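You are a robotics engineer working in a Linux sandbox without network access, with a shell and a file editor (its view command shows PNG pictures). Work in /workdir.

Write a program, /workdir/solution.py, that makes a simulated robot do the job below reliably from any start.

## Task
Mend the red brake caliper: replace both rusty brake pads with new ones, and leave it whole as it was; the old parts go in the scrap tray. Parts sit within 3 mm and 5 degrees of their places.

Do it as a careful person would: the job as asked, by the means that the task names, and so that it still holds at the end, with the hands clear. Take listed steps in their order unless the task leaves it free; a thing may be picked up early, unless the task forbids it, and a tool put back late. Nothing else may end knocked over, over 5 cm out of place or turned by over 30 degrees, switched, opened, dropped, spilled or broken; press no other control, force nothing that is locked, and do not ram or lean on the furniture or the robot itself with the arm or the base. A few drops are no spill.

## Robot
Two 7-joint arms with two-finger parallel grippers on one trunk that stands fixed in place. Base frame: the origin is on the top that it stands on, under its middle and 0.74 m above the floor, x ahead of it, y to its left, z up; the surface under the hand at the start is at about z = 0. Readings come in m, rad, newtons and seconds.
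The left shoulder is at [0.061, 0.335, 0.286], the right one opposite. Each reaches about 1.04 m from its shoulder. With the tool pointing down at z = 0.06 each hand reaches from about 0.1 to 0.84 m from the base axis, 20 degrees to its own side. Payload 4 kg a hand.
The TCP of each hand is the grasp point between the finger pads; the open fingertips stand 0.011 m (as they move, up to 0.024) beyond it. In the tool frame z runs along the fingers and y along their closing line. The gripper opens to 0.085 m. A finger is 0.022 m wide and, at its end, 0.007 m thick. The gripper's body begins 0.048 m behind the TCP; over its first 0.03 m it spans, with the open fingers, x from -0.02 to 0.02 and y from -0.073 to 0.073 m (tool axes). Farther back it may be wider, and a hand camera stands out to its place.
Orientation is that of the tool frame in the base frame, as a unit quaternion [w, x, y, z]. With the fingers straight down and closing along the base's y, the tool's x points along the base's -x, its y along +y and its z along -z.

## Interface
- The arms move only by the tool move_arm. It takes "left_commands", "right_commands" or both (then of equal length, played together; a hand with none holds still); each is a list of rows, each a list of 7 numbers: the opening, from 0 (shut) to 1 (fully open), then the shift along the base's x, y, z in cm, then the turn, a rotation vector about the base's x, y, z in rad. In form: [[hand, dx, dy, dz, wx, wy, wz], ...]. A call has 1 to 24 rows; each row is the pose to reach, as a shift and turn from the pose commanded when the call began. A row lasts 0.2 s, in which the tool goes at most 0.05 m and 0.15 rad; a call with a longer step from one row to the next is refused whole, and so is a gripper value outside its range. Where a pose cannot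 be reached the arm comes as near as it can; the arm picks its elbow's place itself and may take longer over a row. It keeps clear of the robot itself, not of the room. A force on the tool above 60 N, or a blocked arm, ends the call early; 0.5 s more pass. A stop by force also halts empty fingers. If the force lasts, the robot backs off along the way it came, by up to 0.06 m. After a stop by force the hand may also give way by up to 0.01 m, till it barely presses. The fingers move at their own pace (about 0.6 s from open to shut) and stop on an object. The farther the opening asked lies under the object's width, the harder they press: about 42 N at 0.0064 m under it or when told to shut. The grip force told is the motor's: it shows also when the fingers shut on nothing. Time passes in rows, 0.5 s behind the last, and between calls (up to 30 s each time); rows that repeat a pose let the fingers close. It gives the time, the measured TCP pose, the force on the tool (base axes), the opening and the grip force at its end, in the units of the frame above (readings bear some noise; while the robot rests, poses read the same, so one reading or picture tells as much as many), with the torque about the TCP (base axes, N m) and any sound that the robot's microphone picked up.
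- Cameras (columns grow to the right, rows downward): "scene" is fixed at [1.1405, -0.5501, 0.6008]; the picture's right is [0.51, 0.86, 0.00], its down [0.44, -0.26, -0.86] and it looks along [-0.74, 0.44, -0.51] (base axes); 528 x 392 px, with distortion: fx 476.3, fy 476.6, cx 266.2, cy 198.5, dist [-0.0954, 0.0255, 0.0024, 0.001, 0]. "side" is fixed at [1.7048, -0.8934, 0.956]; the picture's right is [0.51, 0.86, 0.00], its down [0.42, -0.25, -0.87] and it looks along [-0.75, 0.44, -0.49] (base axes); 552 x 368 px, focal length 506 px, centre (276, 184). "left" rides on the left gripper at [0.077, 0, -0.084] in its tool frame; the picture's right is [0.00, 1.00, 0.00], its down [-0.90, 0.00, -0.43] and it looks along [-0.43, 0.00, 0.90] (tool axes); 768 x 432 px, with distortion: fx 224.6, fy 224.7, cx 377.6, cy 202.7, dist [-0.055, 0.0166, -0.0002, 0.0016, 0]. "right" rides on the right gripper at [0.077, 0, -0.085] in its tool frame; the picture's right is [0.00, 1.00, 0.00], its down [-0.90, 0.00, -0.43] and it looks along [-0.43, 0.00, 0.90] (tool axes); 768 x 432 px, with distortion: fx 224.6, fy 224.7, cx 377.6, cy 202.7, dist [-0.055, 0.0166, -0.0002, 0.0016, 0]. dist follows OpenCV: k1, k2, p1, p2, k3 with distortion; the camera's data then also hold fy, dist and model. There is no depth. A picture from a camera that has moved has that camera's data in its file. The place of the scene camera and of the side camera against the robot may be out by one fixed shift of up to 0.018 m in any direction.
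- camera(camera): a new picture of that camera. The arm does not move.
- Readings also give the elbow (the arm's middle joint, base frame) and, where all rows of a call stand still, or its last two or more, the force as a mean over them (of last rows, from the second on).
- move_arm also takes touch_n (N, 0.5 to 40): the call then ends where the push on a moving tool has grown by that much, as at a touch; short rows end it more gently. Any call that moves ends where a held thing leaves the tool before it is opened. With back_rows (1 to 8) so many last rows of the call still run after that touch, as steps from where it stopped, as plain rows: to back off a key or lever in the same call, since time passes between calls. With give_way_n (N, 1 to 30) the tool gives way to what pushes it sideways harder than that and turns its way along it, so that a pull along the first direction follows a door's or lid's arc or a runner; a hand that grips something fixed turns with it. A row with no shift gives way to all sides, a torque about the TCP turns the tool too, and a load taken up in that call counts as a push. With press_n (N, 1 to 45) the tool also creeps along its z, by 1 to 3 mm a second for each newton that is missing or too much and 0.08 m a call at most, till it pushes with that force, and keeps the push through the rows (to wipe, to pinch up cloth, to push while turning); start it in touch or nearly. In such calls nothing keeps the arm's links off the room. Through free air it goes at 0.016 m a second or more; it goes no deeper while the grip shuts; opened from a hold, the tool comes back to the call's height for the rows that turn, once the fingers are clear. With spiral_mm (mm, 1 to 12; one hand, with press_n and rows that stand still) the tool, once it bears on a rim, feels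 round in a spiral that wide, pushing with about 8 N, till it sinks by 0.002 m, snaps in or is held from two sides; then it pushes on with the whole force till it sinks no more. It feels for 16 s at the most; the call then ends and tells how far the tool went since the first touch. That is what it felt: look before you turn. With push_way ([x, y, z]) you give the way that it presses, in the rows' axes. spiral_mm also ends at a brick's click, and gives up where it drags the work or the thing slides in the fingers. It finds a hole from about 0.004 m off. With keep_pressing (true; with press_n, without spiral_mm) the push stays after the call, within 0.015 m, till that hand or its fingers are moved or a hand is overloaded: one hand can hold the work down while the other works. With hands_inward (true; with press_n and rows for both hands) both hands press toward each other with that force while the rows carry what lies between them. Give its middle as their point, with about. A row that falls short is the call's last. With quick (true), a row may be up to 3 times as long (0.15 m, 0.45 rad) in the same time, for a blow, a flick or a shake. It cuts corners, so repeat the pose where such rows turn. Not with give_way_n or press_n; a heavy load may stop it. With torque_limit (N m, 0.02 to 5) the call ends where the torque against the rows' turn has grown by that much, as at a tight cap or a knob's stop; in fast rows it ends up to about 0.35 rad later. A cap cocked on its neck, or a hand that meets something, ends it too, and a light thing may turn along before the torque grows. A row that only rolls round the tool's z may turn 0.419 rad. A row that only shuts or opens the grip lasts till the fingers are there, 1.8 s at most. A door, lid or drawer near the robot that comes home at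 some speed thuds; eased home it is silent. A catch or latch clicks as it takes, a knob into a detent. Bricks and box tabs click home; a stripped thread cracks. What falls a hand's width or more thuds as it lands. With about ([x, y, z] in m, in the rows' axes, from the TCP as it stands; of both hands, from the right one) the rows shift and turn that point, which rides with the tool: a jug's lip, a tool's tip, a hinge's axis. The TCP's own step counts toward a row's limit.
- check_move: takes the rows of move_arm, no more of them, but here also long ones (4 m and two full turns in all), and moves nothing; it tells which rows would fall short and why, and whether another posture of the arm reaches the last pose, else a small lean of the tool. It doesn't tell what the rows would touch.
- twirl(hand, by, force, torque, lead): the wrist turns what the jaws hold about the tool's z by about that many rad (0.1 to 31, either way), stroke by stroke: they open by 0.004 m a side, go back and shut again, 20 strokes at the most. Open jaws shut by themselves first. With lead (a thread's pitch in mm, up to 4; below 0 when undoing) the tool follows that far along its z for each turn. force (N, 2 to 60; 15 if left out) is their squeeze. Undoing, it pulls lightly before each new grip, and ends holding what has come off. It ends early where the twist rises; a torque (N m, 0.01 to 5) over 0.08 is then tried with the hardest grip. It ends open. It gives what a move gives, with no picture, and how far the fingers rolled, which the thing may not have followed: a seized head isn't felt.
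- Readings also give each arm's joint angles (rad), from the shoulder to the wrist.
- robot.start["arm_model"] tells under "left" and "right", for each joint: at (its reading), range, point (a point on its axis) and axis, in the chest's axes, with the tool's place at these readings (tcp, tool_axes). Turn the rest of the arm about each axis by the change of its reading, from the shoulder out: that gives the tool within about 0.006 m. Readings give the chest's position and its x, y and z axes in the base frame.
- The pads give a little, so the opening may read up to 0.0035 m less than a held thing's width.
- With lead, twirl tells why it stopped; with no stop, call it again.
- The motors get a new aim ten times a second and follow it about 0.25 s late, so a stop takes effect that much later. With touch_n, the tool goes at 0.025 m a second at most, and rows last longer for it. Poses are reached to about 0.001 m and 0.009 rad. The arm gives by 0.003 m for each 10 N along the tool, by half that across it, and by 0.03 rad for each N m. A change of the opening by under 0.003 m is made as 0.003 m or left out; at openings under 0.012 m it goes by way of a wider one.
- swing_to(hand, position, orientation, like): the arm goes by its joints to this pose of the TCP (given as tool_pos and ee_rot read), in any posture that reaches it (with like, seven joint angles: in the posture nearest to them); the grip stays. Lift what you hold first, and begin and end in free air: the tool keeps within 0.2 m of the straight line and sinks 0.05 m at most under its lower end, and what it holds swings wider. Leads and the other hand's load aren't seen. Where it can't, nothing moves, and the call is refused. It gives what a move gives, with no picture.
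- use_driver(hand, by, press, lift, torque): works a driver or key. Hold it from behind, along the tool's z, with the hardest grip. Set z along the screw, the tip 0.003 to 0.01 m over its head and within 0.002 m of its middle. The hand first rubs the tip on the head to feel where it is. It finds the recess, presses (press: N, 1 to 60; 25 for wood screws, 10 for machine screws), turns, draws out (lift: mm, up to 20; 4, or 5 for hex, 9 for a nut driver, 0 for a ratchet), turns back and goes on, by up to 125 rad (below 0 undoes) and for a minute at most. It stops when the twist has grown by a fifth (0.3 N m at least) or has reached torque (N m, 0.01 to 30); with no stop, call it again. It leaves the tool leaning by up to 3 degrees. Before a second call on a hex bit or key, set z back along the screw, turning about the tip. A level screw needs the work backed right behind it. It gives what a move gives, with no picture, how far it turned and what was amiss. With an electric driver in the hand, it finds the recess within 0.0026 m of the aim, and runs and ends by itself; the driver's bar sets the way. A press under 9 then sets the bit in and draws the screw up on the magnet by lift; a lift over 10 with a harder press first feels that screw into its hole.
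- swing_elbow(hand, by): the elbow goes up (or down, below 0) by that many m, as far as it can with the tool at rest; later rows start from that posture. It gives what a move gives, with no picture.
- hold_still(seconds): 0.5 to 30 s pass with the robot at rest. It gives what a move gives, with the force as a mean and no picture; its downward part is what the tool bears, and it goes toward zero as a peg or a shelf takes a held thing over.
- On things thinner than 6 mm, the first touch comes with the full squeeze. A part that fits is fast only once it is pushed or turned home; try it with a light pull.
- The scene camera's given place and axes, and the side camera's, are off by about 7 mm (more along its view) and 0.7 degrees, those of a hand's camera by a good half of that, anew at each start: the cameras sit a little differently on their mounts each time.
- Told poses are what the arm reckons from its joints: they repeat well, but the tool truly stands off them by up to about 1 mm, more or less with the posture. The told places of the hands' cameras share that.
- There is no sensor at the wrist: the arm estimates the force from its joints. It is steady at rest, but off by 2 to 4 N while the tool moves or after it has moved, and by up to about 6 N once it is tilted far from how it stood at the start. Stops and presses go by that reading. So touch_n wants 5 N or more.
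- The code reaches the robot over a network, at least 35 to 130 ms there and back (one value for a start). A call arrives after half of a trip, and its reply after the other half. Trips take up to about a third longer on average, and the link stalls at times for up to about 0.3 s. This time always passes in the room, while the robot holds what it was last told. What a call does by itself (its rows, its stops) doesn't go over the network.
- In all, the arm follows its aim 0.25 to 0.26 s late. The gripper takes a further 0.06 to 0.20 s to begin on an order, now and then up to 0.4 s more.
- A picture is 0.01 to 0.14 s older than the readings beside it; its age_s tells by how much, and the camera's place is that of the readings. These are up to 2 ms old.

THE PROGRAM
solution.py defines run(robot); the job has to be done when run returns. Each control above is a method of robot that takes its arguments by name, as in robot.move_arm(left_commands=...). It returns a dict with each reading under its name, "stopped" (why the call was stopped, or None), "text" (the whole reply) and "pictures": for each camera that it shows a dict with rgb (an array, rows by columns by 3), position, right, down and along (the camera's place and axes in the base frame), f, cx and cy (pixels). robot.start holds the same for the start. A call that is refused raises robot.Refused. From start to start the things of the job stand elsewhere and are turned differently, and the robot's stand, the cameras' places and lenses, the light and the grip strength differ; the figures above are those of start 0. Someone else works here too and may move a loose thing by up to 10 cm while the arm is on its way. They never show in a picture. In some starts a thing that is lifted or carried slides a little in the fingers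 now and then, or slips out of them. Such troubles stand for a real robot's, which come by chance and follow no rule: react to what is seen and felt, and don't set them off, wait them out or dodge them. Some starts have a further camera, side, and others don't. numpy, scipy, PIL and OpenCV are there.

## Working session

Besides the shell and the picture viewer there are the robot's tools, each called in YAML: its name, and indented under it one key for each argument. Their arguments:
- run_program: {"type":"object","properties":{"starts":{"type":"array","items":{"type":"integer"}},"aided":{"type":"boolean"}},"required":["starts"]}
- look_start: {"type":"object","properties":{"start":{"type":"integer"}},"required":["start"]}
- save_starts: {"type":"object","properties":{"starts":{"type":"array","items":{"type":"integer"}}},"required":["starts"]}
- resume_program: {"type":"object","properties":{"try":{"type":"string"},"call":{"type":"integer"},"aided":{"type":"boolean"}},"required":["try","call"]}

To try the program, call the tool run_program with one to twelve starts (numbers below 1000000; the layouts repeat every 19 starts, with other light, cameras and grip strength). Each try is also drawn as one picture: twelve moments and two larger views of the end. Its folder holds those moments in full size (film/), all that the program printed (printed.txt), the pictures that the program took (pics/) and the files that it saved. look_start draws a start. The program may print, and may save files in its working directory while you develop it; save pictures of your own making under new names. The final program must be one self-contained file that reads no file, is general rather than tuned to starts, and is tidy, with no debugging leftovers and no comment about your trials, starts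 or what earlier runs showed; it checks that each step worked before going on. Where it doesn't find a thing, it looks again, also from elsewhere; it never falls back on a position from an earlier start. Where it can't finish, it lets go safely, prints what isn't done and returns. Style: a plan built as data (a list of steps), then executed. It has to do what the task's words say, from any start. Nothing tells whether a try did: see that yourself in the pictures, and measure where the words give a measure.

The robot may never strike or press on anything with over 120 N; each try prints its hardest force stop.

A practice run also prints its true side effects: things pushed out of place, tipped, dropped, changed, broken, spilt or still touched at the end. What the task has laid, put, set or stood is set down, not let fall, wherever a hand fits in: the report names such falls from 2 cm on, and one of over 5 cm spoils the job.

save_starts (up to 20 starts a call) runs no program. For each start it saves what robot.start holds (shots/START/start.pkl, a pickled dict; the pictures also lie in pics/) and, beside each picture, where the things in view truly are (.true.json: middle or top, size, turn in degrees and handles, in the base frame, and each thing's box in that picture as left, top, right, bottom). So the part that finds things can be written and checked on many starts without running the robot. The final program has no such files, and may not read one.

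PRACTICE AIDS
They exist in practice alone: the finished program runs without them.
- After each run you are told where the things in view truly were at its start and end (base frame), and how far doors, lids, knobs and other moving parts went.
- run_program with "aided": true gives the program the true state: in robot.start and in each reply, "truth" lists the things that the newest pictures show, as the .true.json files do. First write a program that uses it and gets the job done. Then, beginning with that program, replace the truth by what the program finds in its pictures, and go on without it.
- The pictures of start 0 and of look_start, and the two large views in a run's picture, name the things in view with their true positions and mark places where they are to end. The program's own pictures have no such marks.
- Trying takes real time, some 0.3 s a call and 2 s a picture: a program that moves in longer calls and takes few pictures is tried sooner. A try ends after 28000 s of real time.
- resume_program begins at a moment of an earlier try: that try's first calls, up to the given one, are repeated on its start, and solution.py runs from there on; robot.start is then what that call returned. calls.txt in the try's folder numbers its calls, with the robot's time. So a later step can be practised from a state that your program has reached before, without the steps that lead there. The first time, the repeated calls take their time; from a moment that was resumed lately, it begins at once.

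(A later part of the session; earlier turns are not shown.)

```bash
cd /workdir && wc -l src/*.py && cat dev/build.sh && cat src/g_job.py
```

```text
   82 src/a_core.py
  183 src/b_models.py
  269 src/c_vision.py
  141 src/d_arm.py
  362 src/e_bench.py
  269 src/f_worker.py
  529 src/g_job.py
 1835 total
#!/bin/bash
# usage: build.sh final | build.sh dev [UNTIL] [try step]
cd /workdir; cat src/*.py > solution.py
if [ "$1" != final ]; then cat dev/hooks.py >> solution.py; echo "DROPS = ${DROPS:-0}; SLIDES = ${SLIDES:-0}; SEED = ${SEED:-0}; UNTIL = ${2:-None}; RESUME = ('$3', ${4:-0}, ${5:-0})" >> solution.py; fi
[ -n "$3" ] && python3 -c "import pickle;print('call',pickle.load(open('$3/step$4.pkl','rb'))['calls'])"
python3 -m py_compile solution.py


# ------------------------------------------------------------------------------------------ job

LENS_PLAY = 4, 4, 8, 0.008, 0.008, 0.008

# How well the pictures bear out a pose.
Sight = namedtuple("Sight", "merit pose")


class Job:
    """What is known of the bench, and the steps of the repair."""

    def __init__(self, robot):
        self.robot, self.worker = robot, None
        self.hands = [Hand(robot, side) for side in ("left", "right")]
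        self.caliper, self.rack = Thing("caliper", caliper_shape()), Thing("rack", rack_shape())
        self.tray = Thing("scrap tray", tray_shape())
        self.parts = {part.name: part for part in (
            Clip("clip"), Spring("spring"), Pin("first pin"), Pin("second pin"), Pad("first old pad", "rust", 8),
            Pad("second old pad", "rust", 8), Pad("first new pad", "blue", 15), Pad("second new pad", "blue", 15))}
        body = Thing("robot", body_shape([hand.shoulder for hand in self.hands]), np.eye(4))
        self.bench = Bench(body, [self.caliper, self.rack, self.tray, *self.parts.values()])

    # Finding the furniture

    def survey(self):
        """Finds the caliper, the rack and the tray, and learns how the hand camera sits on its mount."""
        for hand in self.hands:
            hand.move(raised(hand.aim, max(0, 420 - hand.aim[2, 3])))
        views = next(filter(None, map(self.overview, self.sightings())), None)
        if not views:
            raise GiveUp("the caliper was not found")
        self.bench.learn(views)
        self.find_stand(self.tray, views)
        self.find_rack(views)
        self.bench.learn(views)
        close = self.worker.look(apply(self.caliper.pose, (0, 0, 70)), 165, 4, self.caliper)
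        clip, merits = self.parts["clip"], []
        for _ in range(2):
            self.caliper.pose = self.caliper.pose @ turn("z", 180)
            self.fill_seats()
            merits.append(search(clip, close, self.bench.others(clip), [clip.seat], np.eye(3), FLAT)[1])
        self.caliper.pose = self.caliper.pose @ turn("z", 180 * (merits[0] > merits[1]))
        self.fill_seats()
        if self.calibrate(views + close, (6, 4, 3, 2, 2)) < 0.45:
            raise GiveUp("the caliper does not look as expected")
        self.fill_seats()
        self.bench.learn(views + close)

    def sightings(self):
        """Places where the caliper may stand, from one camera after the other."""
        for name in ("scene", *self.robot.start["pictures"]):
            view = View(self.robot.camera(camera=name)["pictures"][name])
            view.tones -= view.wood()
            for pose in self.bench.patches(self.caliper, np.nan_to_num(self.bench.paint(view, "red", 60), nan=1), 2):
                if min(norm(pose[:2, 3] - hand.shoulder[:2]) for hand in self.hands) < 700:
                    yield pose

    def overview(self, guess):
        """Looks at a place from high up with the nearer arm; gives the views if the caliper is there."""
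        hand, idle = sorted(self.hands, key=lambda hand: norm(guess[:2, 3] - hand.shoulder[:2]))
        self.worker = Worker(hand, self.bench)
        idle.swing(shift(400, idle.shoulder[1], 420) @ turn("z", 180) @ DOWN)
        hand.swing(shift(400, hand.shoulder[1], 380) @ turn("z", 180) @ DOWN)
        views = self.worker.look(guess[:3, 3] + (0, 0, 40), 430, 3)
        guesses = around(guess, range(-60, 61, 20), range(0, 180, 15))
        if views:
            search(self.caliper, views, [], guesses, np.eye(3), 8 * FLAT)
            turned = [Thing("caliper", self.caliper.solids, self.caliper.pose @ turn("z", yaw)) for yaw in (0, 90)]
            fits = [refine(thing, list(map(copy, views)), [], thing.pose, 8 * FLAT, LENS_PLAY, (8, 6, 4, 3))[0]
                    for thing in turned]
            self.caliper.pose = self.caliper.pose @ turn("z", 90 * np.argmax(fits))
            if self.calibrate(views, (8, 6, 4, 3)) > 0.5:
                return views
        self.caliper.pose = None

    def calibrate(self, views, reaches):
        """Fits the caliper and the camera's seat on its mount to the views, and tells how well that went."""
        caliper = self.caliper
        fit, move = refine(caliper, views, self.bench.others(caliper), caliper.pose, 8 * FLAT, LENS_PLAY, reaches)
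        self.worker.lens = self.worker.lens @ move
        return fit

    def fill_seats(self):
        seats = {"clip": shift(-41, 0, 106), "spring": shift(z=84), "first pin": shift(2, -PIN_Y, PIN_Z),
                 "second pin": shift(2, PIN_Y, PIN_Z)}
        for name, yaw in (("first", 180), ("second", 0)):
            seats[name + " old pad"] = seats[name + " new pad"] = turn("z", yaw) @ shift(-26, 0, 40)
        for name, part in self.parts.items():
            part.seat = self.caliper.pose @ seats[name]
            part.pose = part.pose if "new" in name else part.seat

    def find_stand(self, thing, views, colour="steel", merit=0.14):
        """Finds the rack or the tray as a gap in the wood with its telling colour; else looks from other places."""
        mark = Thing(thing.name, [solid for solid in thing.solids if solid.colour == colour])
        for offset in (-300, 0), (300, 0), (0, -200), (0, 200), None:
            thing.pose, others, sights = None, self.bench.others(thing), []
            for patch in self.bench.patches(thing, ~(self.bench.wood | self.bench.footprints(others))):
                gain, _ = search(thing, views, others, around(patch, [0], range(0, 360, 30)), np.eye(3), 8 * FLAT)
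                fit = best_fit(thing, views, others, scatter(thing.pose), 5 * FLAT)
                _, match = search(mark, views, [thing, *others], [thing.pose], np.eye(3), 0 * FLAT)
                sights.append(Sight(gain * fit * match, thing.pose))
            best = max(sights, key=lambda sight: sight.merit)
            thing.pose = best.pose if best.merit > merit else None
            if thing.pose is not None:
                return
            if offset:
                views = views + self.worker.look(apply(self.caliper.pose, (*offset, 0)), 420, 1)
                self.bench.learn(views)
        raise GiveUp(f"the {thing.name} was not found")

    def find_rack(self, views):
        """Finds the rack with the new pads in it; the nearer pad is the first."""
        pads = [solid.moved(slot) for slot in RACK_SLOTS for solid in pad_shape("blue", 15)]
        loaded = Thing("rack", rack_shape() + pads)
        self.find_stand(loaded, views, "blue", 0.05)
        self.rack.pose = loaded.pose
        slots = sorted(loaded.pose @ RACK_SLOTS, key=lambda slot: norm(slot[:3, 3] - self.worker.hand.shoulder))
        self.parts["first new pad"].pose, self.parts["second new pad"].pose = slots

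    def track_tray(self, views):
        """Follows the tray if it has been moved, and tells whether it has stayed in its place."""
        tray, before, contents = self.tray, self.tray.pose, self.in_tray()
        for attempt in range(4):
            if attempt:
                views = self.worker.look(apply(before, tray.middle), 260 + 50 * attempt, 2, tray)
                guesses = around(before, range(-140, 141, 20), range(-75, 76, 15))
                others = self.bench.others(tray, *contents)
                search(tray, views, others, guesses, np.eye(3), 8 * FLAT, self.bench.is_bare)
            if self.refit_tray(views):
                break
        else:
            self.find_stand(tray, views)
        stayed = norm(apply(before, tray.corners) - apply(tray.pose, tray.corners), axis=1).max() < 10
        for part in () if stayed else contents:
            part.pose = tray.pose @ inv(before) @ part.pose
        return stayed

    def refit_tray(self, views):
        """Fits the tray to the views if they show it about where it is believed to be, and tells whether they do."""
        tray, before = self.tray, self.tray.pose
        seen = best_fit(tray, views, self.bench.others(tray), scatter(before), 4 * FLAT) > 0.45
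        tray.pose = tray.pose if seen else before
        return seen

    def in_tray(self):
        return [part for part in self.parts.values() if part is not self.worker.held and self.is_scrapped(part)]

    # Finding the parts

    def find(self, part, sides):
        """Looks from so many sides where the part should be, then around there, then all over the bench."""
        expected, under, look = part.pose, part.centre * (1, 1, 0), self.worker.look
        if self.measure(part, look(part.centre, 170, sides, part)):
            return
        elsewhere = [(thing.centre, 400, 2000) for thing in (self.caliper, self.rack, self.tray)]
        for place, distance, within in (under, 280, 170), (under, 420, 2000), *elsewhere:
            part.pose, views = expected, look(place, distance, 3, part)
            self.bench.learn(views)
            hints = self.hints(part, views, within)
            for _ in range(3):
                merit, part.pose = self.spot(part, views, hints)
                if merit == -np.inf:
                    break
                hints = hints[norm(hints[:, :2] - part.centre[:2], axis=1) > part.radius]
                if self.measure(part, look(part.centre, 170, 4, part)):
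                    return
        raise GiveUp(f"the {part.name} was not found")

    def hints(self, part, views, within):
        """Places around the part where the views show its colour, and nothing else accounts for that."""
        self.refit_tray(views)
        others = self.bench.others(part)
        evidence = (Evidence(view, part, others, part.centre[None], within, self.bench.is_bare) for view in views)
        hints = np.vstack([np.zeros((0, 6)), *(e.hints(60) for e in evidence)])
        hints = hints[np.unique(np.rint(hints[:, :3] / 8), axis=0, return_index=True)[1]]
        return hints[norm(hints[:, :2] - part.centre[:2], axis=1) < within + part.radius]

    def spot(self, part, views, hints):
        """The merit and the pose in which the part, lying in some way at one of the hints, best explains the views."""
        others, is_bare, sights = self.bench.others(part), self.bench.is_bare, [self.probe(part, views)]
        for lie in part.lies if len(hints) else ():
            places = hints[:, :3] + hints[:, 3:] * (1, 1, 0) * apply(lie, part.middle)[2]
            guesses = [shift(*place) @ turn("z", yaw) @ lie for place in places for yaw in range(0, 360, 20)]
            search(part, views, others, guesses, np.eye(3), FREE * (8, 8, 8, 10, 10, 10), is_bare)
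            if search(part, views, others, part.doubles(), np.eye(3), FREE * (4, 4, 4, 6, 6, 6), is_bare)[0] > 0.08:
                sights.append(self.judge(part, views, [part.pose]))
        return max(sights, key=lambda sight: sight.merit)

    def probe(self, part, views):
        """The merit and the pose of a pin that the views show in its hole; no merit otherwise."""
        others, axes, believed = self.bench.others(part), part.seat[:3, :3], part.pose
        if isinstance(part, Pin):
            gain = search(part, views, others, part.lodgings(), axes, ALONG + SLACK, self.bench.is_bare)[0]
            starts = [part.pose @ shift(slide) for slide in (0, -2, 2, -4.5, 4.5)]
            merit = best_fit(part, views, others, starts, ALONG + SLACK, axes, (3, 2, 2)) + 2 * gain
            out = part.stand_out()
            if merit > 0.85 and out is not None:
                return Sight(merit, part.in_hole(max(out, 0), *part.tilts() * (out > 30)))
        return Sight(-np.inf, believed)

    def measure(self, part, views):
        """Fits the part to close views, and tells whether they bear that out."""
        believed, seats = part.pose, [part.seat] if norm(part.seat[:2, 3] - part.pose[:2, 3]) < 30 else []
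        if part.centre[2] > 50:
            merit, part.pose = self.probe(part, views)
            if merit > 0:
                return True
        landings = [self.bench.landing(part, pose, 40) for pose, tilt in part.toppled() if tilt < 65]
        guesses = [believed, *(pose for pose in landings if pose is not None)]
        search(part, views, self.bench.others(part), guesses, np.eye(3), 4 * FREE, self.bench.is_bare)
        sight = self.judge(part, views, [part.pose, believed, *seats])
        if sight.merit < max(1.3, part.MERIT + 0.6) and not part.is_seated():
            part.pose = believed
            sight = max(sight, self.spot(part, views, self.hints(part, views, 70)), key=lambda sight: sight.merit)
        part.pose = min((sight.pose @ twin for twin in part.TWINS), key=lambda twin: norm(gap(twin, believed)[3:]))
        return sight.merit > (0.5 if part.is_seated() else part.MERIT)

    def judge(self, part, views, starts):
        """Fits the part freely, then to its seat or onto what it lies on if it is near."""
        others, is_bare = self.bench.others(part), self.bench.is_bare
        fit = best_fit(part, views, others, starts, 2 * FREE)
        free, (level, tilt) = part.pose, part.toppled()[0]
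        landing = self.bench.landing(part, level, 6)
        if part.is_seated() or part.is_at(raised(part.seat, -4), 3, 8):  # Nothing can lie deeper than its seat.
            part.pose = part.seat
        elif tilt < 15 and landing is not None:
            search(part, views, others, [landing], np.eye(3), 2 * FLAT, is_bare)
            resting = best_fit(part, views, others, [part.pose], 2 * FLAT, reaches=(3, 2, 2)) + 0.15
            fit, part.pose = (resting, part.pose) if resting > fit else (fit, free)
        sinking = apply(raised(part.pose, -np.arange(40)), part.hull)
        room = self.bench.clearance(sinking, others, hilly=False).min(1)
        adrift = max(-sinking[0, :, 2].min(), -room[0] - 5, np.argmax(np.r_[room, 0] < 0.5), 4) - 4
        gain = search(part, views, others, [part.pose], np.eye(3), 0 * FREE, is_bare)[0]
        return Sight(fit + 2 * gain - adrift / 6, part.pose)

    def is_out(self, part):
        """Whether the part lies low, beside the caliper."""
        points = apply(inv(self.caliper.pose) @ part.pose, part.hull)
        return points[:, 2].min() < 8 and np.abs(points[:, :2]).max(1).min() > 70

    def is_scrapped(self, part):
        points = apply(inv(self.tray.pose) @ part.pose, part.hull)
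        return np.all(np.abs(points[:, :2]) < (87, 67)) and points[:, 2].min() < 15

    def is_seated(self, part):
        return part.is_seated()

    # Moving the parts

    def take(self, part, grip):
        """Picks the part up; if it lies loose, after a last look at it from just above."""
        worker, planned = self.worker, part.pose
        if worker.held:
            return
        if not part.is_seated():
            worker.hand.opening = Hand.WIDE
            worker.go(hover(part.pose @ grip.pose))
            views, others = [worker.picture()], self.bench.others(part)
            search(part, views, others, [planned], np.eye(3), 6 * FLAT, self.bench.is_bare)
            if best_fit(part, views, others, [planned, part.pose], 3 * FLAT) < 0.35 or not part.is_at(planned, 6, 8):
                raise Mishap(f"the {part.name} is not where it was")
            part.pose = planned
        worker.grasp(part, grip)
        worker.lift()

    def put_aside(self, part):
        """Sets the part on a free bit of the bench, as near as can be to lying ready to be fitted."""
        worker, ready = self.worker, part.rests[0]
        grips = [worker.grip] if worker.held else list(worker.reachable(part, part.pose, part.grips))
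        fitting = [grip._replace(cost=choice.cost) for grip, sitting in part.bench_grips([ready], 75)
                   if grip.exact and (choice := worker.pair(part, [sitting], *part.targets()))]
        righting = [grip for grip, _ in part.bench_grips([ready, *part.leans], 50)]
        stages = (fitting, ready), *itertools.product((righting, part.grips[:60]), part.lies)

        def is_handy(goal):
            """Whether the part can be seen there and taken again, even if it comes to lie a little off."""
            jogs = [shift(*goal[:3, 3] + (x, y, 0)) @ turn("z", x * y / 9) @ frame(goal[:3, :3])
                    for x in both(6) for y in both(6)]
            offers = (worker.reachable(part, jog, wanted) for jog in jogs)
            takes = (worker.pair(part, offer, *part.targets()) if wanted is fitting else any(offer) for offer in offers)
            return all(takes) and len(Worker(worker.hand, self.bench).viewpoints(goal[:3, 3], 170, 2, part)) == 2

        if not worker.held:
            part.been.append(part.centre)
        for wanted, rest in stages if grips else ():
            goals, costs = self.bench.spots(part, rest, self.caliper.centre, worker.hand.shoulder)
            if not wanted or not len(goals):
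                continue
            costs += np.min([grip.cost + worker.hand.strain(goals @ grip.pose) for grip in wanted], 0)
            choice = worker.pair(part, grips, goals[:, None], costs + part.visits(goals[:, :3, 3]), True, is_handy)
            if choice:
                self.take(part, choice.grip)
                worker.go(hover(choice.goal @ worker.grip.pose))
                return worker.set_down(choice.goal)
        self.drag(part)

    def drag(self, part):
        """Puts the shut fingers on a loose part that they cannot get around, and draws it toward open bench."""
        worker, hand = self.worker, self.worker.hand
        ways = np.array([[shift(*way * share) @ part.pose for share in (1, 0.6, 0.3)] for way in ring((0, 0), 45, 24)])
        room = self.bench.clearance(apply(raised(ways, 3), part.hull), self.bench.others(part), 40).min(-1).sum(-1)
        ends = apply(ways[:, 0], part.middle[None])[:, 0]
        openness = np.minimum(self.bench.distance(self.bench.bare)[self.bench.cells(ends)], 130)
        stretch = np.abs(norm(ends[:, :2] - hand.shoulder[:2], axis=1) - 450)
        costs = stretch / 25 - room / 3 - openness / 12 + part.visits(ends)
        choice = not worker.held and part.centre[2] < 45 and worker.choose(part, part.touches(), ways, costs)
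        if not choice:
            self.bench.slope(part.centre)
            raise Mishap(f"there is no way to move the {part.name}")
        hand.opening, start = 0, part.pose @ choice.grip.pose
        worker.go(hover(start))
        worker.feel(raised(start, 20), raised(start, -8), force=6, pace=3)
        hand.move(choice.goal @ inv(part.pose) @ hand.aim, pace=5, press_n=8, push_way=[0, 0, -1])
        part.pose = choice.goal
        worker.expect(hand.move(hover(hand.pose), pace=10))

    def scrap(self, pad):
        """Leans the pad into a clear part of the tray and lets it slide off the fingers."""
        worker, goals, costs = self.worker, [], []
        if not worker.held:
            self.track_tray(worker.look(self.tray.centre, 230, 1, self.tray))
        for x, y, yaw, side in itertools.product(range(-40, 41, 10), (-12, 0, 12), range(0, 360, 30), SIDES):
            flat = shift(x, y, 4) @ turn("z", yaw) @ pad.rests[1 + (side < 0)]
            margin = (np.array([81, 61]) - np.abs(apply(flat, pad.corners)[:, :2])).min()
            place = apply(self.tray.pose, (x, y, 5))
            crowding = sum(max(0, 80 - norm(place - other.centre)) for other in self.in_tray())
            for lean in (0, 45, 55) if margin > 4 else ():
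                goals.append([self.tray.pose @ raised(flat, 2) @ turn("y", -side * lean)])
                costs.append(max(0, 12 - margin) / 5 + crowding / 10 + (40 - abs(x)) / 20 + (lean > 45))
        choice = worker.choose(pad, pad.grips, goals, costs, True)
        if not choice:
            return self.put_aside(pad)
        self.take(pad, choice.grip)
        worker.go(hover(choice.goal @ worker.grip.pose))
        if self.track_tray([worker.picture()]):
            worker.set_down(choice.goal)

    def fetch(self, part):
        """Takes the part so that it can be fitted and gives the goal; else sets it down for a new grip."""
        worker, grips = self.worker, [grip for grip in part.grips if grip.exact]
        choice = (not worker.held or worker.grip.exact) and worker.choose(part, grips, *part.targets())
        if not choice:
            return self.put_aside(part)
        self.take(part, choice.grip)
        return choice.goal

    def fit(self, part):
        """Lowers a pad, the spring or the clip into its seat, shifting it a little when it catches."""
        worker, hand, entry = self.worker, self.worker.hand, part.ENTRY
        goal = self.fetch(part)
        if goal is None:
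            return

        def tool(offset):
            return shift(*part.seat[:3, :3] @ (np.array(offset) + (*trim, 0))) @ goal @ worker.grip.pose

        def height():
            return (hand.pose @ inv(worker.grip.pose))[2, 3] - goal[2, 3]

        for attempt, trim in enumerate(itertools.islice(part.trims, entry.tries)):
            worker.feel(tool(entry.way[0]), force=20) if attempt else worker.go(tool(entry.way[0]))
            hand.settle(tool(entry.way[0]))
            if not worker.feel(*map(tool, entry.way[1:]), pace=3):
                continue
            hand.settle(tool(entry.way[-1]))
            hand.heard = ""
            worker.feel(tool((*entry.way[-1][:2], -5)), force=8, pace=2.5)
            if entry.force and height() < entry.entered and "snap" not in hand.heard:
                worker.feel(tool((*entry.way[-1][:2], -14)), force=entry.force, pace=2)
            if entry.sound in hand.heard and height() < entry.landed:
                worker.expect(hand.move(raised(hand.pose, 0.5)))
                return worker.release()
        worker.grip = worker.grip._replace(exact=False)
        raise Mishap(f"the {part.name} does not go in")

    def work(self, pin, end):
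        """Grips a pin that is in its hole, straightens it, and twists it along till it stands out by so much."""
        worker, out = self.worker, pin.stand_out()
        head, neck = (51 - np.clip(min(out, end), 0, 4), 11, 7, 17), (23.5, 6, 12, 11)
        for station, width, lead, swing in (neck, head) if end > 90 else (head, neck):
            choice = worker.choose(pin, pin.grips_at(station, width), [pin.stroke(out, end, swing)])
            if choice:
                worker.grasp(pin, choice.grip)
                worker.expect(worker.hand.move(choice.goal @ inv(pin.pose) @ worker.hand.aim, pace=4))
                return worker.twist(pin.seat, end - out, lead, swing)
        raise Mishap(f"the {pin.name} is out of reach")

    def draw(self, pin):
        """Twists the pin out, first by its head, then with the fingers behind the head."""
        worker, out = self.worker, pin.stand_out()
        if out is not None and out < 28:
            self.work(pin, 34)
            return worker.release()
        if out is not None:
            self.work(pin, 98)
            if pin.stand_out() is not None:
                return worker.release()
            pin.unroll(-worker.hand.pose[:3, 2])
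            worker.grip = worker.grip._replace(pose=inv(pin.pose) @ worker.hand.pose, rise=7, exact=False)
            worker.lift()
        self.put_aside(pin)

    def insert(self, pin):
        """Starts the pin in its hole or pushes it on; if it is askew or pushing did not do, twists it on."""
        worker, out = self.worker, pin.stand_out()
        if out is None:
            return self.start(pin)
        if out > pin.pushed_from - 3 or norm(pin.tilts()) > 4:
            pin.pushed_from = np.inf
            self.work(pin, max(out - 30, 0) - 0.5)
            return worker.release()
        pin.pushed_from, pin.pose = out, pin.in_hole(out)
        knuckles = [grip._replace(pose=grip.pose @ shift(y=2), opening=0) for grip in pin.grips_at(68, 0, depth=15)]
        choice = worker.choose(pin, knuckles, [pin.stroke(out, -7, 0)])
        worker.expect(choice, f"the {pin.name} is out of reach")
        worker.hand.opening = 0
        worker.go(hover(pin.pose @ choice.grip.pose))
        worker.approach(pin.pose @ choice.grip.pose)
        worker.shove(pin.seat, out + 5)
        pin.pose = pin.seat
        worker.expect(worker.hand.move(hover(worker.hand.aim), pace=10))

    def start(self, pin):
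        """Feels the tip into the hole, and twists the pin in till the hole bears it."""
        worker, hand = self.worker, self.worker.hand
        goal = self.fetch(pin)
        if goal is None:
            return
        worker.go(raised(goal, 10) @ worker.grip.pose)
        for z, y in itertools.islice(pin.trims, 6):
            before = shift(*pin.seat[:3, :3] @ (0, y, z)) @ goal
            worker.feel(before @ worker.grip.pose, force=25)
            hand.settle(before @ worker.grip.pose)
            worker.feel(before @ shift(-20) @ worker.grip.pose, force=7, pace=2)
            if (inv(pin.seat) @ pin.pose)[0, 3] < 86.7:
                worker.twist(pin.pose, 48 - (inv(pin.seat) @ pin.pose)[0, 3], 7, 14)
                slides = [pin.pose @ shift(slide) for slide in range(0, 41, 2)]
                search(pin, [worker.picture()], self.bench.others(pin), slides, pin.pose[:3, :3], SLACK)
                if (inv(pin.seat) @ pin.pose)[0, 3] < 80:
                    pin.pushed_from = np.inf
                    return worker.release()
                break
        worker.feel(goal @ worker.grip.pose, force=40)
        worker.grip = worker.grip._replace(exact=False)
        raise Mishap(f"the {pin.name} does not go in")

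    # Running the plan

    def perform(self, step):
        """Looks and acts in turn till the part is seen to be where the step wants it."""
        part, worker, trouble = self.parts[step.part], self.worker, None
        worker.hand.troubles.clear()
        for _ in range(24):
            try:
                if worker.hand.is_wound():
                    worker.unwind()
                if not worker.held:
                    self.find(part, 4 if trouble else 2)
                    if step.is_done(self, part):
                        return
                step.act(self, part)
            except Mishap as mishap:
                trouble = mishap
                self.recover()
        raise GiveUp(trouble or f"the {part.name} did not stay in place")

    def recover(self):
        """Gets the hand clear after a mishap. It keeps a load that it still has, unless that is stuck."""
        worker, hand = self.worker, self.worker.hand
        part, up = worker.held, raised(hand.aim, np.clip(180 - hand.aim[2, 3], 0, 70))
        stuck = isinstance(part, Pin) and part.stand_out() is not None
        if part and (stuck or not worker.is_holding() or not hand.move(up, pace=8, touch_n=25)):
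            hand.jaws(worker.grip.opening)
            worker.held, landing = None, self.bench.landing(part, part.pose, part.centre[2])
            part.pose = part.pose if stuck or landing is None else landing
        if not hand.move(up, pace=8, touch_n=15) and not hand.stopped:
            hand.swing(worker.home())

    def withdraw(self):
        """Sets down whatever is still held, if need be right where it is, and takes the hand away."""
        worker, hand = self.worker, self.worker.hand
        for _ in range(3):
            try:
                if worker.held:
                    self.put_aside(worker.held)
                hand.opening = Hand.WIDE
                return worker.go(worker.home())
            except (Mishap, self.robot.Refused):
                self.recover()
        if worker.held:
            start = hand.aim
            hand.move(raised(start, -start[2, 3]), touch_n=8)
            hand.jaws(worker.grip.opening)
            hand.move(start, pace=10)


Step = namedtuple("Step", "words part act is_done")

PLAN = [
    Step("pull the clip off", "clip", Job.put_aside, Job.is_out),
    Step("draw the first pin", "first pin", Job.draw, Job.is_out),
    Step("draw the second pin", "second pin", Job.draw, Job.is_out),
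    Step("lift the spring off", "spring", Job.put_aside, Job.is_out),
    Step("scrap the first old pad", "first old pad", Job.scrap, Job.is_scrapped),
    Step("scrap the second old pad", "second old pad", Job.scrap, Job.is_scrapped),
    Step("fit the first new pad", "first new pad", Job.fit, Job.is_seated),
    Step("fit the second new pad", "second new pad", Job.fit, Job.is_seated),
    Step("put the spring back", "spring", Job.fit, Job.is_seated),
    Step("push the first pin home", "first pin", Job.insert, Job.is_seated),
    Step("push the second pin home", "second pin", Job.insert, Job.is_seated),
    Step("snap the clip on", "clip", Job.fit, Job.is_seated),
]


def run(robot):
    job, remaining = Job(robot), list(PLAN)
    try:
        job.survey()
        while remaining:
            job.perform(remaining[0])
            remaining.pop(0)
        print("Both pads are replaced and the caliper is whole again.")
    except (GiveUp, Mishap, robot.Refused) as reason:
        print(f"Stopped, because {reason}. Not done: {'; '.join(step.words for step in remaining)}.")
    finally:
        if job.worker:
            job.withdraw()
```

```bash
cd /workdir && cat src/e_bench.py
```

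```text
# ---------------------------------------------------------------------------------------- bench

class Bench:
    """What stands where.

    Whatever is neither bare wood nor a known thing counts as a hill. Amid the wood it has upright
    sides, and is the higher the broader it is.
    """

    CELL, HALF, HILL = 5, 1100, 290

    def __init__(self, body, things):
        self.body, self.things = body, [body, *things]
        line = np.arange(-self.HALF, self.HALF, self.CELL, float)
        self.grid = np.stack(np.meshgrid(line, line, [0], indexing="ij"), -1)[:, :, 0]
        self.wood = self.bare = self.free = np.zeros(self.grid.shape[:2], bool)
        self.hills = np.full(self.free.shape, self.HILL)

    def cells(self, points):
        cells = np.clip(np.rint((points[..., :2] + self.HALF) / self.CELL), 0, len(self.grid) - 1).astype(int)
        return cells[..., 0], cells[..., 1]

    def others(self, *things):
        return [thing for thing in self.things if thing.pose is not None and thing not in things]

    def is_bare(self, points, camera):
        """Whether the points lie on bare wood, with no hill between them and the camera."""
        ways = np.linspace(points, camera, 12)[1:-2]
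        return self.bare[self.cells(points)] & np.all(ways[..., 2] >= self.hills[self.cells(ways)], 0)

    def distance(self, mask):
        """For each cell of the mask, how far it is to the nearest cell outside it."""
        return cv2.distanceTransform(mask.astype(np.uint8), cv2.DIST_L2, 5) * self.CELL

    def cover(self, groups):
        """The cells within the convex outlines of groups of points."""
        mask = np.zeros(self.free.shape, np.uint8)
        for points in filter(len, groups):
            cv2.fillConvexPoly(mask, cv2.convexHull(np.ascontiguousarray(np.int32(self.cells(points)[::-1]).T)), 1)
        return mask > 0

    def footprints(self, things):
        return self.cover(apply(thing.pose, thing.corners) for thing in things)

    def paint(self, view, colour, height=0):
        """Where on a level plane the view shows the colour; not a number where it shows nothing."""
        plane = self.grid + [0, 0, height]
        pixels, depth = view.project(plane)
        near = view.shows(pixels) & (depth > 0) & (norm(plane - view.pose[:3, 3], axis=-1) < 3 * view.pose[2, 3])
        column, row = np.rint(pixels[near]).astype(int).T
        painted = np.full(self.free.shape, np.nan, np.float32)
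        painted[near] = likeness(view.tones[row, column], colour)
        return painted

    def widen(self, mask, things):
        """The mask with the footprints of the things, and without small gaps."""
        mask = mask | (self.distance(~self.footprints(things)) < 15)
        return cv2.morphologyEx(np.uint8(mask), cv2.MORPH_CLOSE, np.ones((5, 5))) > 0

    def learn(self, views):
        """Takes as bare the wood that the views show and that under known things; around the robot it is free, too."""
        for view in views:
            wood = cv2.morphologyEx(np.uint8(self.paint(view, "wood") > 0.5), cv2.MORPH_OPEN, np.ones((3, 3)))
            self.wood = self.wood | (wood > 0)
        self.bare = self.widen(self.bare | self.wood, self.others(self.body))
        self.free = self.widen(self.bare, [self.body])
        gaps = self.distance(~self.free & self.cover([self.grid[self.wood]]))
        walls = np.minimum(20 * gaps, 4 * cv2.dilate(gaps, np.ones((25, 25))))
        self.hills = np.minimum(np.maximum(walls, 2.5 * self.distance(~self.free)), self.HILL)

    def slope(self, place):
        """Takes the hills around a place as leaning back, the way a sign does."""
        self.learn([])
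        near = norm(self.grid - place, axis=-1) < 200
        self.hills[near] = np.minimum(self.hills, 2.5 * self.distance(~self.free))[near]

    def patches(self, thing, marks, count=3):
        """Poses at which the thing's footprint covers a patch of marks that has none around it."""
        middle, half, merits = len(self.grid) // 2, thing.corners[:, :2].max(0), []
        near = self.grid[middle - 30:middle + 31, middle - 30:middle + 31]
        for yaw in range(0, 180, 10):
            beyond = (np.abs(apply(turn("z", -yaw), near)[..., :2]) - half).max(-1)
            inside, around = beyond < -5, (beyond > 10) & (beyond < 30)
            merits.append(cv2.filter2D(np.float32(marks), -1, inside / inside.sum() - 2 * around / around.sum()))
        yaws, merit = 10 * np.argmax(merits, 0), np.max(merits, 0)
        for _ in range(count):
            cell = np.unravel_index(merit.argmax(), merit.shape)
            merit[norm(self.grid - self.grid[cell], axis=-1) < 100] = -np.inf
            yield shift(*self.grid[cell]) @ turn("z", yaws[cell])

    def clearance(self, points, things, margins=0, hilly=True, far=40):
        """How far each point is from the bench and, less its margin, from the things; negative inside them."""
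        flat = points.reshape(-1, 3)
        room = np.full(len(flat), float(far))
        for thing in things:
            local, low, high = apply(inv(thing.pose), flat), thing.corners.min(0), thing.corners.max(0)
            near = np.flatnonzero(np.all((local > low - far) & (local < high + far), 1))
            for solid in thing.solids if len(near) else ():
                room[near] = np.minimum(room[near], (local[near] @ solid.planes[:, :3].T + solid.planes[:, 3]).max(1))
        heights = points[..., 2] - hilly * self.hills[self.cells(points)]
        return np.minimum(room.reshape(heights.shape) - margins, heights)

    def landing(self, part, pose, fall):
        """Where the part comes to rest if it sinks straight down from about that pose, or None if not so soon."""
        poses = raised(pose, np.arange(-fall, 10, 0.25))
        free = self.clearance(apply(poses, part.hull), self.others(part), hilly=False).min(1) > -0.1
        return poses[np.flatnonzero(~free)[-1] + 1] if free[-1] and not free.all() else None

    def spots(self, part, rest, near, shoulder):
        """Poses within reach in which the part would rest well clear of everything, and a cost for each."""
        openness, reach = self.distance(self.free), norm(self.grid[..., :2] - shoulder[:2], axis=-1)
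        room = np.minimum(openness - 25, self.distance(~self.footprints(self.others(part))))
        own_side = np.abs(self.grid[..., 1] - shoulder[1]) < 480
        places = self.grid[::4, ::4][((room > 30) & (reach < 900) & own_side)[::4, ::4]]
        ways = np.linspace(places, near, 16)[:12]
        costs = (norm(ways[0, :, :2] - near[:2], axis=1) / 150 + np.maximum(reach[self.cells(places)] - 780, 0) / 80
                 + np.maximum(130 - openness[self.cells(ways)].min(0), 0) / 50)
        best = np.argsort(costs)[:600]
        turns = np.array([turn("z", yaw) @ rest @ twin for yaw in range(0, 360, 15) for twin in part.TWINS])
        poses = (np.array([shift(*place) for place in places[best]]).reshape(-1, 1, 4, 4) @ turns).reshape(-1, 4, 4)
        least = room[self.cells(apply(poses, part.hull))].min(1)
        costs = np.repeat(costs[best], len(turns)) + np.clip(50 - least, 0, None) / 20
        return poses[least > 18], costs[least > 18]


# ---------------------------------------------------------------------------------------- parts

# The tool's pose in the part's frame, the part's width there, the opening to come with, how far the
# hand may stay above that pose, a cost, and whether the part can be put into the caliper like that.
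Grip = namedtuple("Grip", "pose width opening rise cost exact", defaults=[False])

# The way into a seat as offsets from it, the height from which on the part has entered, the force that
# then takes it home, the height and the sound that tell so, and how many catches a grip on it bears.
Entry = namedtuple("Entry", "way entered force landed sound tries")

# Where to try next, across the seat, when a part catches.
TRIMS = (0, 0), (0, 0), (0, 1.5), (0, -1.5), (-1.2, 0), (1.2, 0), (-0.6, 2.8), (-0.6, -2.8)


def reach_for(point, lean, yaw, depth):
    """A tool pose that comes down on the point, which ends up depth beyond its centre point."""
    return shift(*point) @ lean @ turn("z", yaw) @ DOWN @ shift(z=-depth)


class Part(Thing):
    """A loose thing with its ways to be held and to lie, the handiest one first.

    TWINS are the turns that leave it looking the same, LEANS are the turns from which it falls into the
    handiest way, and MERIT is how well it has to match the pictures.
    """

    TWINS, LEANS, MERIT = (np.eye(4),), (), 0.8

    def __init__(self, name, solids, grips, rests):
        super().__init__(name, solids)
        self.seat, self.trims, self.been = None, itertools.cycle(TRIMS), []
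        self.grips = [grip._replace(pose=twin @ grip.pose) for grip in grips for twin in self.TWINS]
        self.rests, self.leans = [*map(self.on_bench, rests)], [*map(self.on_bench, self.LEANS)]
        self.lies = self.rests[:1] + self.leans + self.rests[1:]
        self.hull = np.vstack([self.skin[0][::8], self.corners[ConvexHull(self.corners).vertices]])

    def on_bench(self, lie):
        return shift(*-apply(lie, self.middle)[:2], -apply(lie, self.corners)[:, 2].min()) @ lie

    def bench_grips(self, rests, tilt):
        """The grips that clear the bench in one of the rests and lean no more than tilt, each also as it sits then."""
        for rest, twin, grip in itertools.product(rests, self.TWINS, self.grips):
            tool = rest @ twin @ grip.pose
            rise = max(1.5 - apply(tool, hand_points(grip.width))[:, 2].min(), 0)
            if rise < grip.rise + 1 and -tool[2, 2] > np.cos(np.radians(tilt)):
                yield grip, grip._replace(pose=inv(rest @ twin) @ raised(tool, rise))

    def touches(self):
        """Ways to put the shut fingers on the top of the part."""
        tops = apply(self.pose, self.skin[0][self.skin[1] @ self.pose[2, :3] > 0.7])
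        leans = ("x", 0), *itertools.product("xy", (-20, 20, -38, 38))
        return [Grip(inv(self.pose) @ reach_for(top, turn("z", yaw) @ turn(*lean), 0, 27), 0, 0, 0,
                     norm(top - self.centre) / 20 + abs(lean[1]) / 20, False)
                for top in tops[::len(tops) // 12 + 1] for yaw in range(0, 360, 30) for lean in leans]

    def visits(self, places):
        """A cost for each place, by how often the part has had to be moved on from there."""
        return sum(3 * (norm(places[:, :2] - been[:2], axis=1) < 40) for been in self.been)

    def way_out(self):
        """The shift that frees the part before it can be lifted."""
        return np.eye(4)

    def is_at(self, pose, millimetres, degrees):
        return any(norm(apply(pose @ twin, self.middle) - self.centre) < millimetres
                   and norm(gap(pose @ twin, self.pose)[3:]) < np.radians(degrees) for twin in self.TWINS)

    def is_seated(self):
        return self.is_at(self.seat, 2.2, 4.5)

    def targets(self):
        """The ways to bring the part to its seat, each as the poses to pass, and their costs; best is as it sat."""
        return [[self.seat @ twin] for twin in self.TWINS], 5 * np.arange(len(self.TWINS))

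    def doubles(self):
        """The poses in which the part would look much the same as it does now."""
        return [self.pose]

    def toppled(self):
        """The part turned about its middle onto each of its rests, with the degrees it takes, nearest first."""
        results = []
        for twin, rest in itertools.product(self.TWINS, self.rests):
            up = self.pose[:3, :3] @ (twin @ inv(rest))[:3, 2]
            axis, angle = np.cross(up, [0, 0, 1]), np.arccos(np.clip(up[2], -1, 1))
            tilt = nudge([0, 0, 0, *axis / (norm(axis) + 1e-9) * angle])
            results.append((shift(*self.centre) @ tilt @ shift(*-self.centre) @ self.pose, np.degrees(angle)))
        return sorted(results, key=lambda result: result[1])


class Pad(Part):
    """It is fitted by its top, entering clear of the caliper's bosses and then sliding down along them.

    Otherwise it can be held by the faces of its side, an ear or a corner, or across its edges.
    """

    MERIT = 0.55
    ENTRY = Entry([(4, 0, 72), (4, 0, 52), (-0.4, 0, 52)], entered=24, force=18, landed=15, sound="", tries=1)

    def __init__(self, name, colour, thickness):
        grips = [Grip(reach_for((thickness / 2, 0, 40), turn("x", lean), yaw, 17), thickness, thickness + 11, 3,
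                      abs(lean) / 20, True)
                 for lean in (0, -5, 5, -12, 12) for yaw in (90, -90)]
        grips += [Grip(reach_for((width / 2, s * y, z), turn("x", -s * lean), yaw, depth), width, width + 11, 3, cost)
                  for y, z, width, depth, cost, leans in ((22, 28, thickness, 12, 2, (45, 90, 135)),
                                                          (27, 57, 5, 18, 3, range(-45, 91, 22)),
                                                          (27, 10, thickness, 17, 3, range(68, 181, 22)))
                  for s in SIDES for lean in leans for yaw in (90, -90)]
        grips += [Grip(reach_for((4, 0, 34), turn("y", lean), yaw, 7), 76, Hand.WIDE, 13, 1.5)
                  for lean in (0, -20, 20, -45, 45, -65, 65, -90, 90, -115, 115, -135, 135) for yaw in (0, 180)]
        super().__init__(name, pad_shape(colour, thickness), grips, [np.eye(4), turn("y", 90), turn("y", -90)])


class Clip(Part):
    """It is fitted by the edges of its tab; otherwise it can be held by the ends of its bar or by its faces."""

    TWINS = np.eye(4), turn("z", 180)
    ENTRY = Entry([(-1.5, 0, 30), (-1.5, 0, 19), (0, 0, 19)], entered=12, force=40, landed=12, sound="snap", tries=8)

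    def __init__(self, name):
        def rise(lean):
            return min(12, 5 + abs(lean - 90) // 7)

        grips = [Grip(reach_for((0, 0, 8), turn("y", -lean), yaw, 19), 20, 27, rise(lean), cost + (yaw != 0), lean < 40)
                 for lean, cost in ((30, 0), (20, 0.8), (45, 0.4), (0, 1), (65, 2), (90, 2), (120, 2))
                 for yaw in (0, 180)]
        grips += [Grip(reach_for((0, 0, -8), turn("y", -lean), yaw, 12), 72, 82, rise(lean), 3)
                  for lean in range(0, 181, 30) for yaw in (0, 180)]
        grips += [Grip(reach_for((0, y, z), turn("x", lean), yaw, 17), width, width + 12, 3, 3.5)
                  for y, z, width, leans in ((0, 9, 6, range(-60, 61, 30)), (-27, -7, 2, range(30, 181, 30)))
                  for lean in leans for yaw in (90, -90)]
        super().__init__(name, clip_shape(), grips, [turn("y", 90)])


class Spring(Part):
    """It is fitted by its knob; otherwise it can be held by the ends or the edges of its long arm."""

    TWINS, LEANS, MERIT = (np.eye(4), turn("z", 180)), (turn("y", 35), turn("y", 55)), 1.1
    ENTRY = Entry([(0, 0, 30), (0, 0, 12)], entered=0, force=0, landed=1.8, sound="", tries=8)

    def __init__(self, name):
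        grips = [Grip(reach_for((0, 0, 16), turn("z", yaw) @ turn("y", lean), 0, 18), 14, 26, 3,
                      abs(lean) / 20 + yaw / 180, abs(lean) < 30)
                 for yaw in (0, 90) for lean in (0, -20, 20, -45, 45)]
        grips += [Grip(reach_for((0, 0, 8), turn("y", lean), yaw, 12), 71, 83, 5, 2.5)
                  for lean in range(0, 181, 15) for yaw in (0, 180)]
        grips += [Grip(reach_for((0, 24, 7.5), turn("x", lean), yaw, 17), 16, 28, 3, 3.5)
                  for lean in range(-210, 31, 30) for yaw in (90, -90)]
        super().__init__(name, spring_shape(), grips, [np.eye(4), turn("y", 143.3), turn("y", 180)])


class Pin(Part):
    """Being round, it is always reckoned as turned so that its y axis is level.

    While it stands far out, it can tilt in the outer hole, whose middle lies HOLE along its seat.
    """

    LEANS = turn("y", -45), turn("y", 45)
    ROLLS = 0, -12, 12, -22, 22, -30, 30
    HOLE = 30.6

    def __init__(self, name):
        grips = [grip._replace(cost=grip.cost + cost, rise=7)
                 for station, cost in ((3, 0), (14, 0.6)) for grip in self.grips_at(station, 6, (0,))]
        grips += [Grip(grip.pose, width, width + 8, 7, grip.cost / 2 + 1.5 + abs(station - 15) / 30)
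                  for station, width in ((45, 11), (23, 6), (0, 6), (-20, 6), (-38, 6))
                  for grip in self.grips_at(station, width, (0, -24, 24, -45, 45), (0, -18, 18, -38, 38), 18)]
        super().__init__(name, pin_shape(), grips, [turn("y", -PIN_SLOPE)])
        self.pushed_from = np.inf

    @staticmethod
    def grips_at(station, width, rolls=ROLLS, pitches=(0, -15, 15), depth=17):
        return [Grip(reach_for((station, 0, 0), turn("x", roll) @ turn("y", pitch), yaw, depth), width, width + 15, 0,
                     abs(roll) / 20 + abs(pitch) / 15 + (yaw == 0) / 4, True)
                for roll in rolls for pitch in pitches for yaw in (180, 0)]

    def unroll(self, up=(0, 0, 1)):
        _, y, z = np.array(up) @ self.pose[:3, :3]
        self.pose = self.pose @ turn("x", np.degrees(np.arctan2(-y, z)))

    def stand_out(self):
        """How far the pin stands out of its seat, or None if it is not in that hole."""
        along, *aside = apply(inv(self.pose) @ self.seat, (self.HOLE, 0, 0))
        return self.HOLE - along if along > -57.5 and norm(aside) < 6 and norm(self.tilts()) < 45 else None

    def tilts(self):
        """By how many degrees the head droops and points aside."""
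        x, y, z = self.pose[:3, 0] @ self.seat[:3, :3]
        return np.degrees(np.arctan2([-z, y], x))

    def in_hole(self, out, droop=0, aside=0):
        return self.seat @ shift(self.HOLE) @ turn("z", aside) @ turn("y", droop) @ shift(out - self.HOLE)

    def way_out(self):
        depth, *aside = apply(inv(self.seat) @ self.pose, (-52, 0, 0))
        return shift(*self.pose[:3, 0] * (43 - depth)) if 0 < depth < 39 and norm(aside) < 6 else np.eye(4)

    def stroke(self, start, end, swing, roll=0):
        """The poses that the pin passes when it is worked along its hole."""
        return [self.in_hole(out) @ turn("x", roll + angle) for out in (start, end) for angle in (0, -swing, swing)]

    def targets(self):
        return [self.stroke(97, 50, 14, roll) for roll in self.ROLLS], np.abs(self.ROLLS) / 20

    def lodgings(self):
        """The poses that the pin can have in its hole."""
        tilts = list(itertools.product(range(-36, 37, 3), repeat=2))
        return [self.in_hole(out, *tilt) for out in range(0, 88, 2) for tilt in tilts
                if norm(tilt) <= np.interp(out, [30, 70, 82], [0, 6, 38])]

    def is_at(self, pose, millimetres, degrees):
        return (norm(pose[:3, 3] - self.pose[:3, 3]) < millimetres
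                and pose[:3, 0] @ self.pose[:3, 0] > np.cos(np.radians(degrees)))

    def is_seated(self):
        return self.is_at(self.seat, 1.5, 4.5)

    def doubles(self):
        self.unroll()
        return [self.pose @ shift(slide) @ turn("z", yaw) @ turn("y", slope)
                for slide in range(-60, 61, 5) for yaw in (0, 180) for slope in range(-40, 41, 20)]

    def toppled(self):
        self.unroll()
        return super().toppled()


@cache
def hand_points(opening, spacing=5):
    """Points on the fingers, the camera and the wrist, in the tool's frame."""
    solids = hand_shape(opening)
    wrist = [Solid("hand", box((35, 100), both(25), (-112, -68))),
             Solid("hand", lathe(2, (0, 0), (-80, 42), (-140, 50), (-330, 50))),
             Solid("hand", lathe(2, (0, 0), (-135, 70), (-185, 70)))]
    return np.vstack([*(solid.points for solid in solids + wrist), surface(solids[1::2], spacing)[0],
                      surface(solids[::2], 2.4 * spacing)[0], surface(wrist, 5.6 * spacing)[0]])
```

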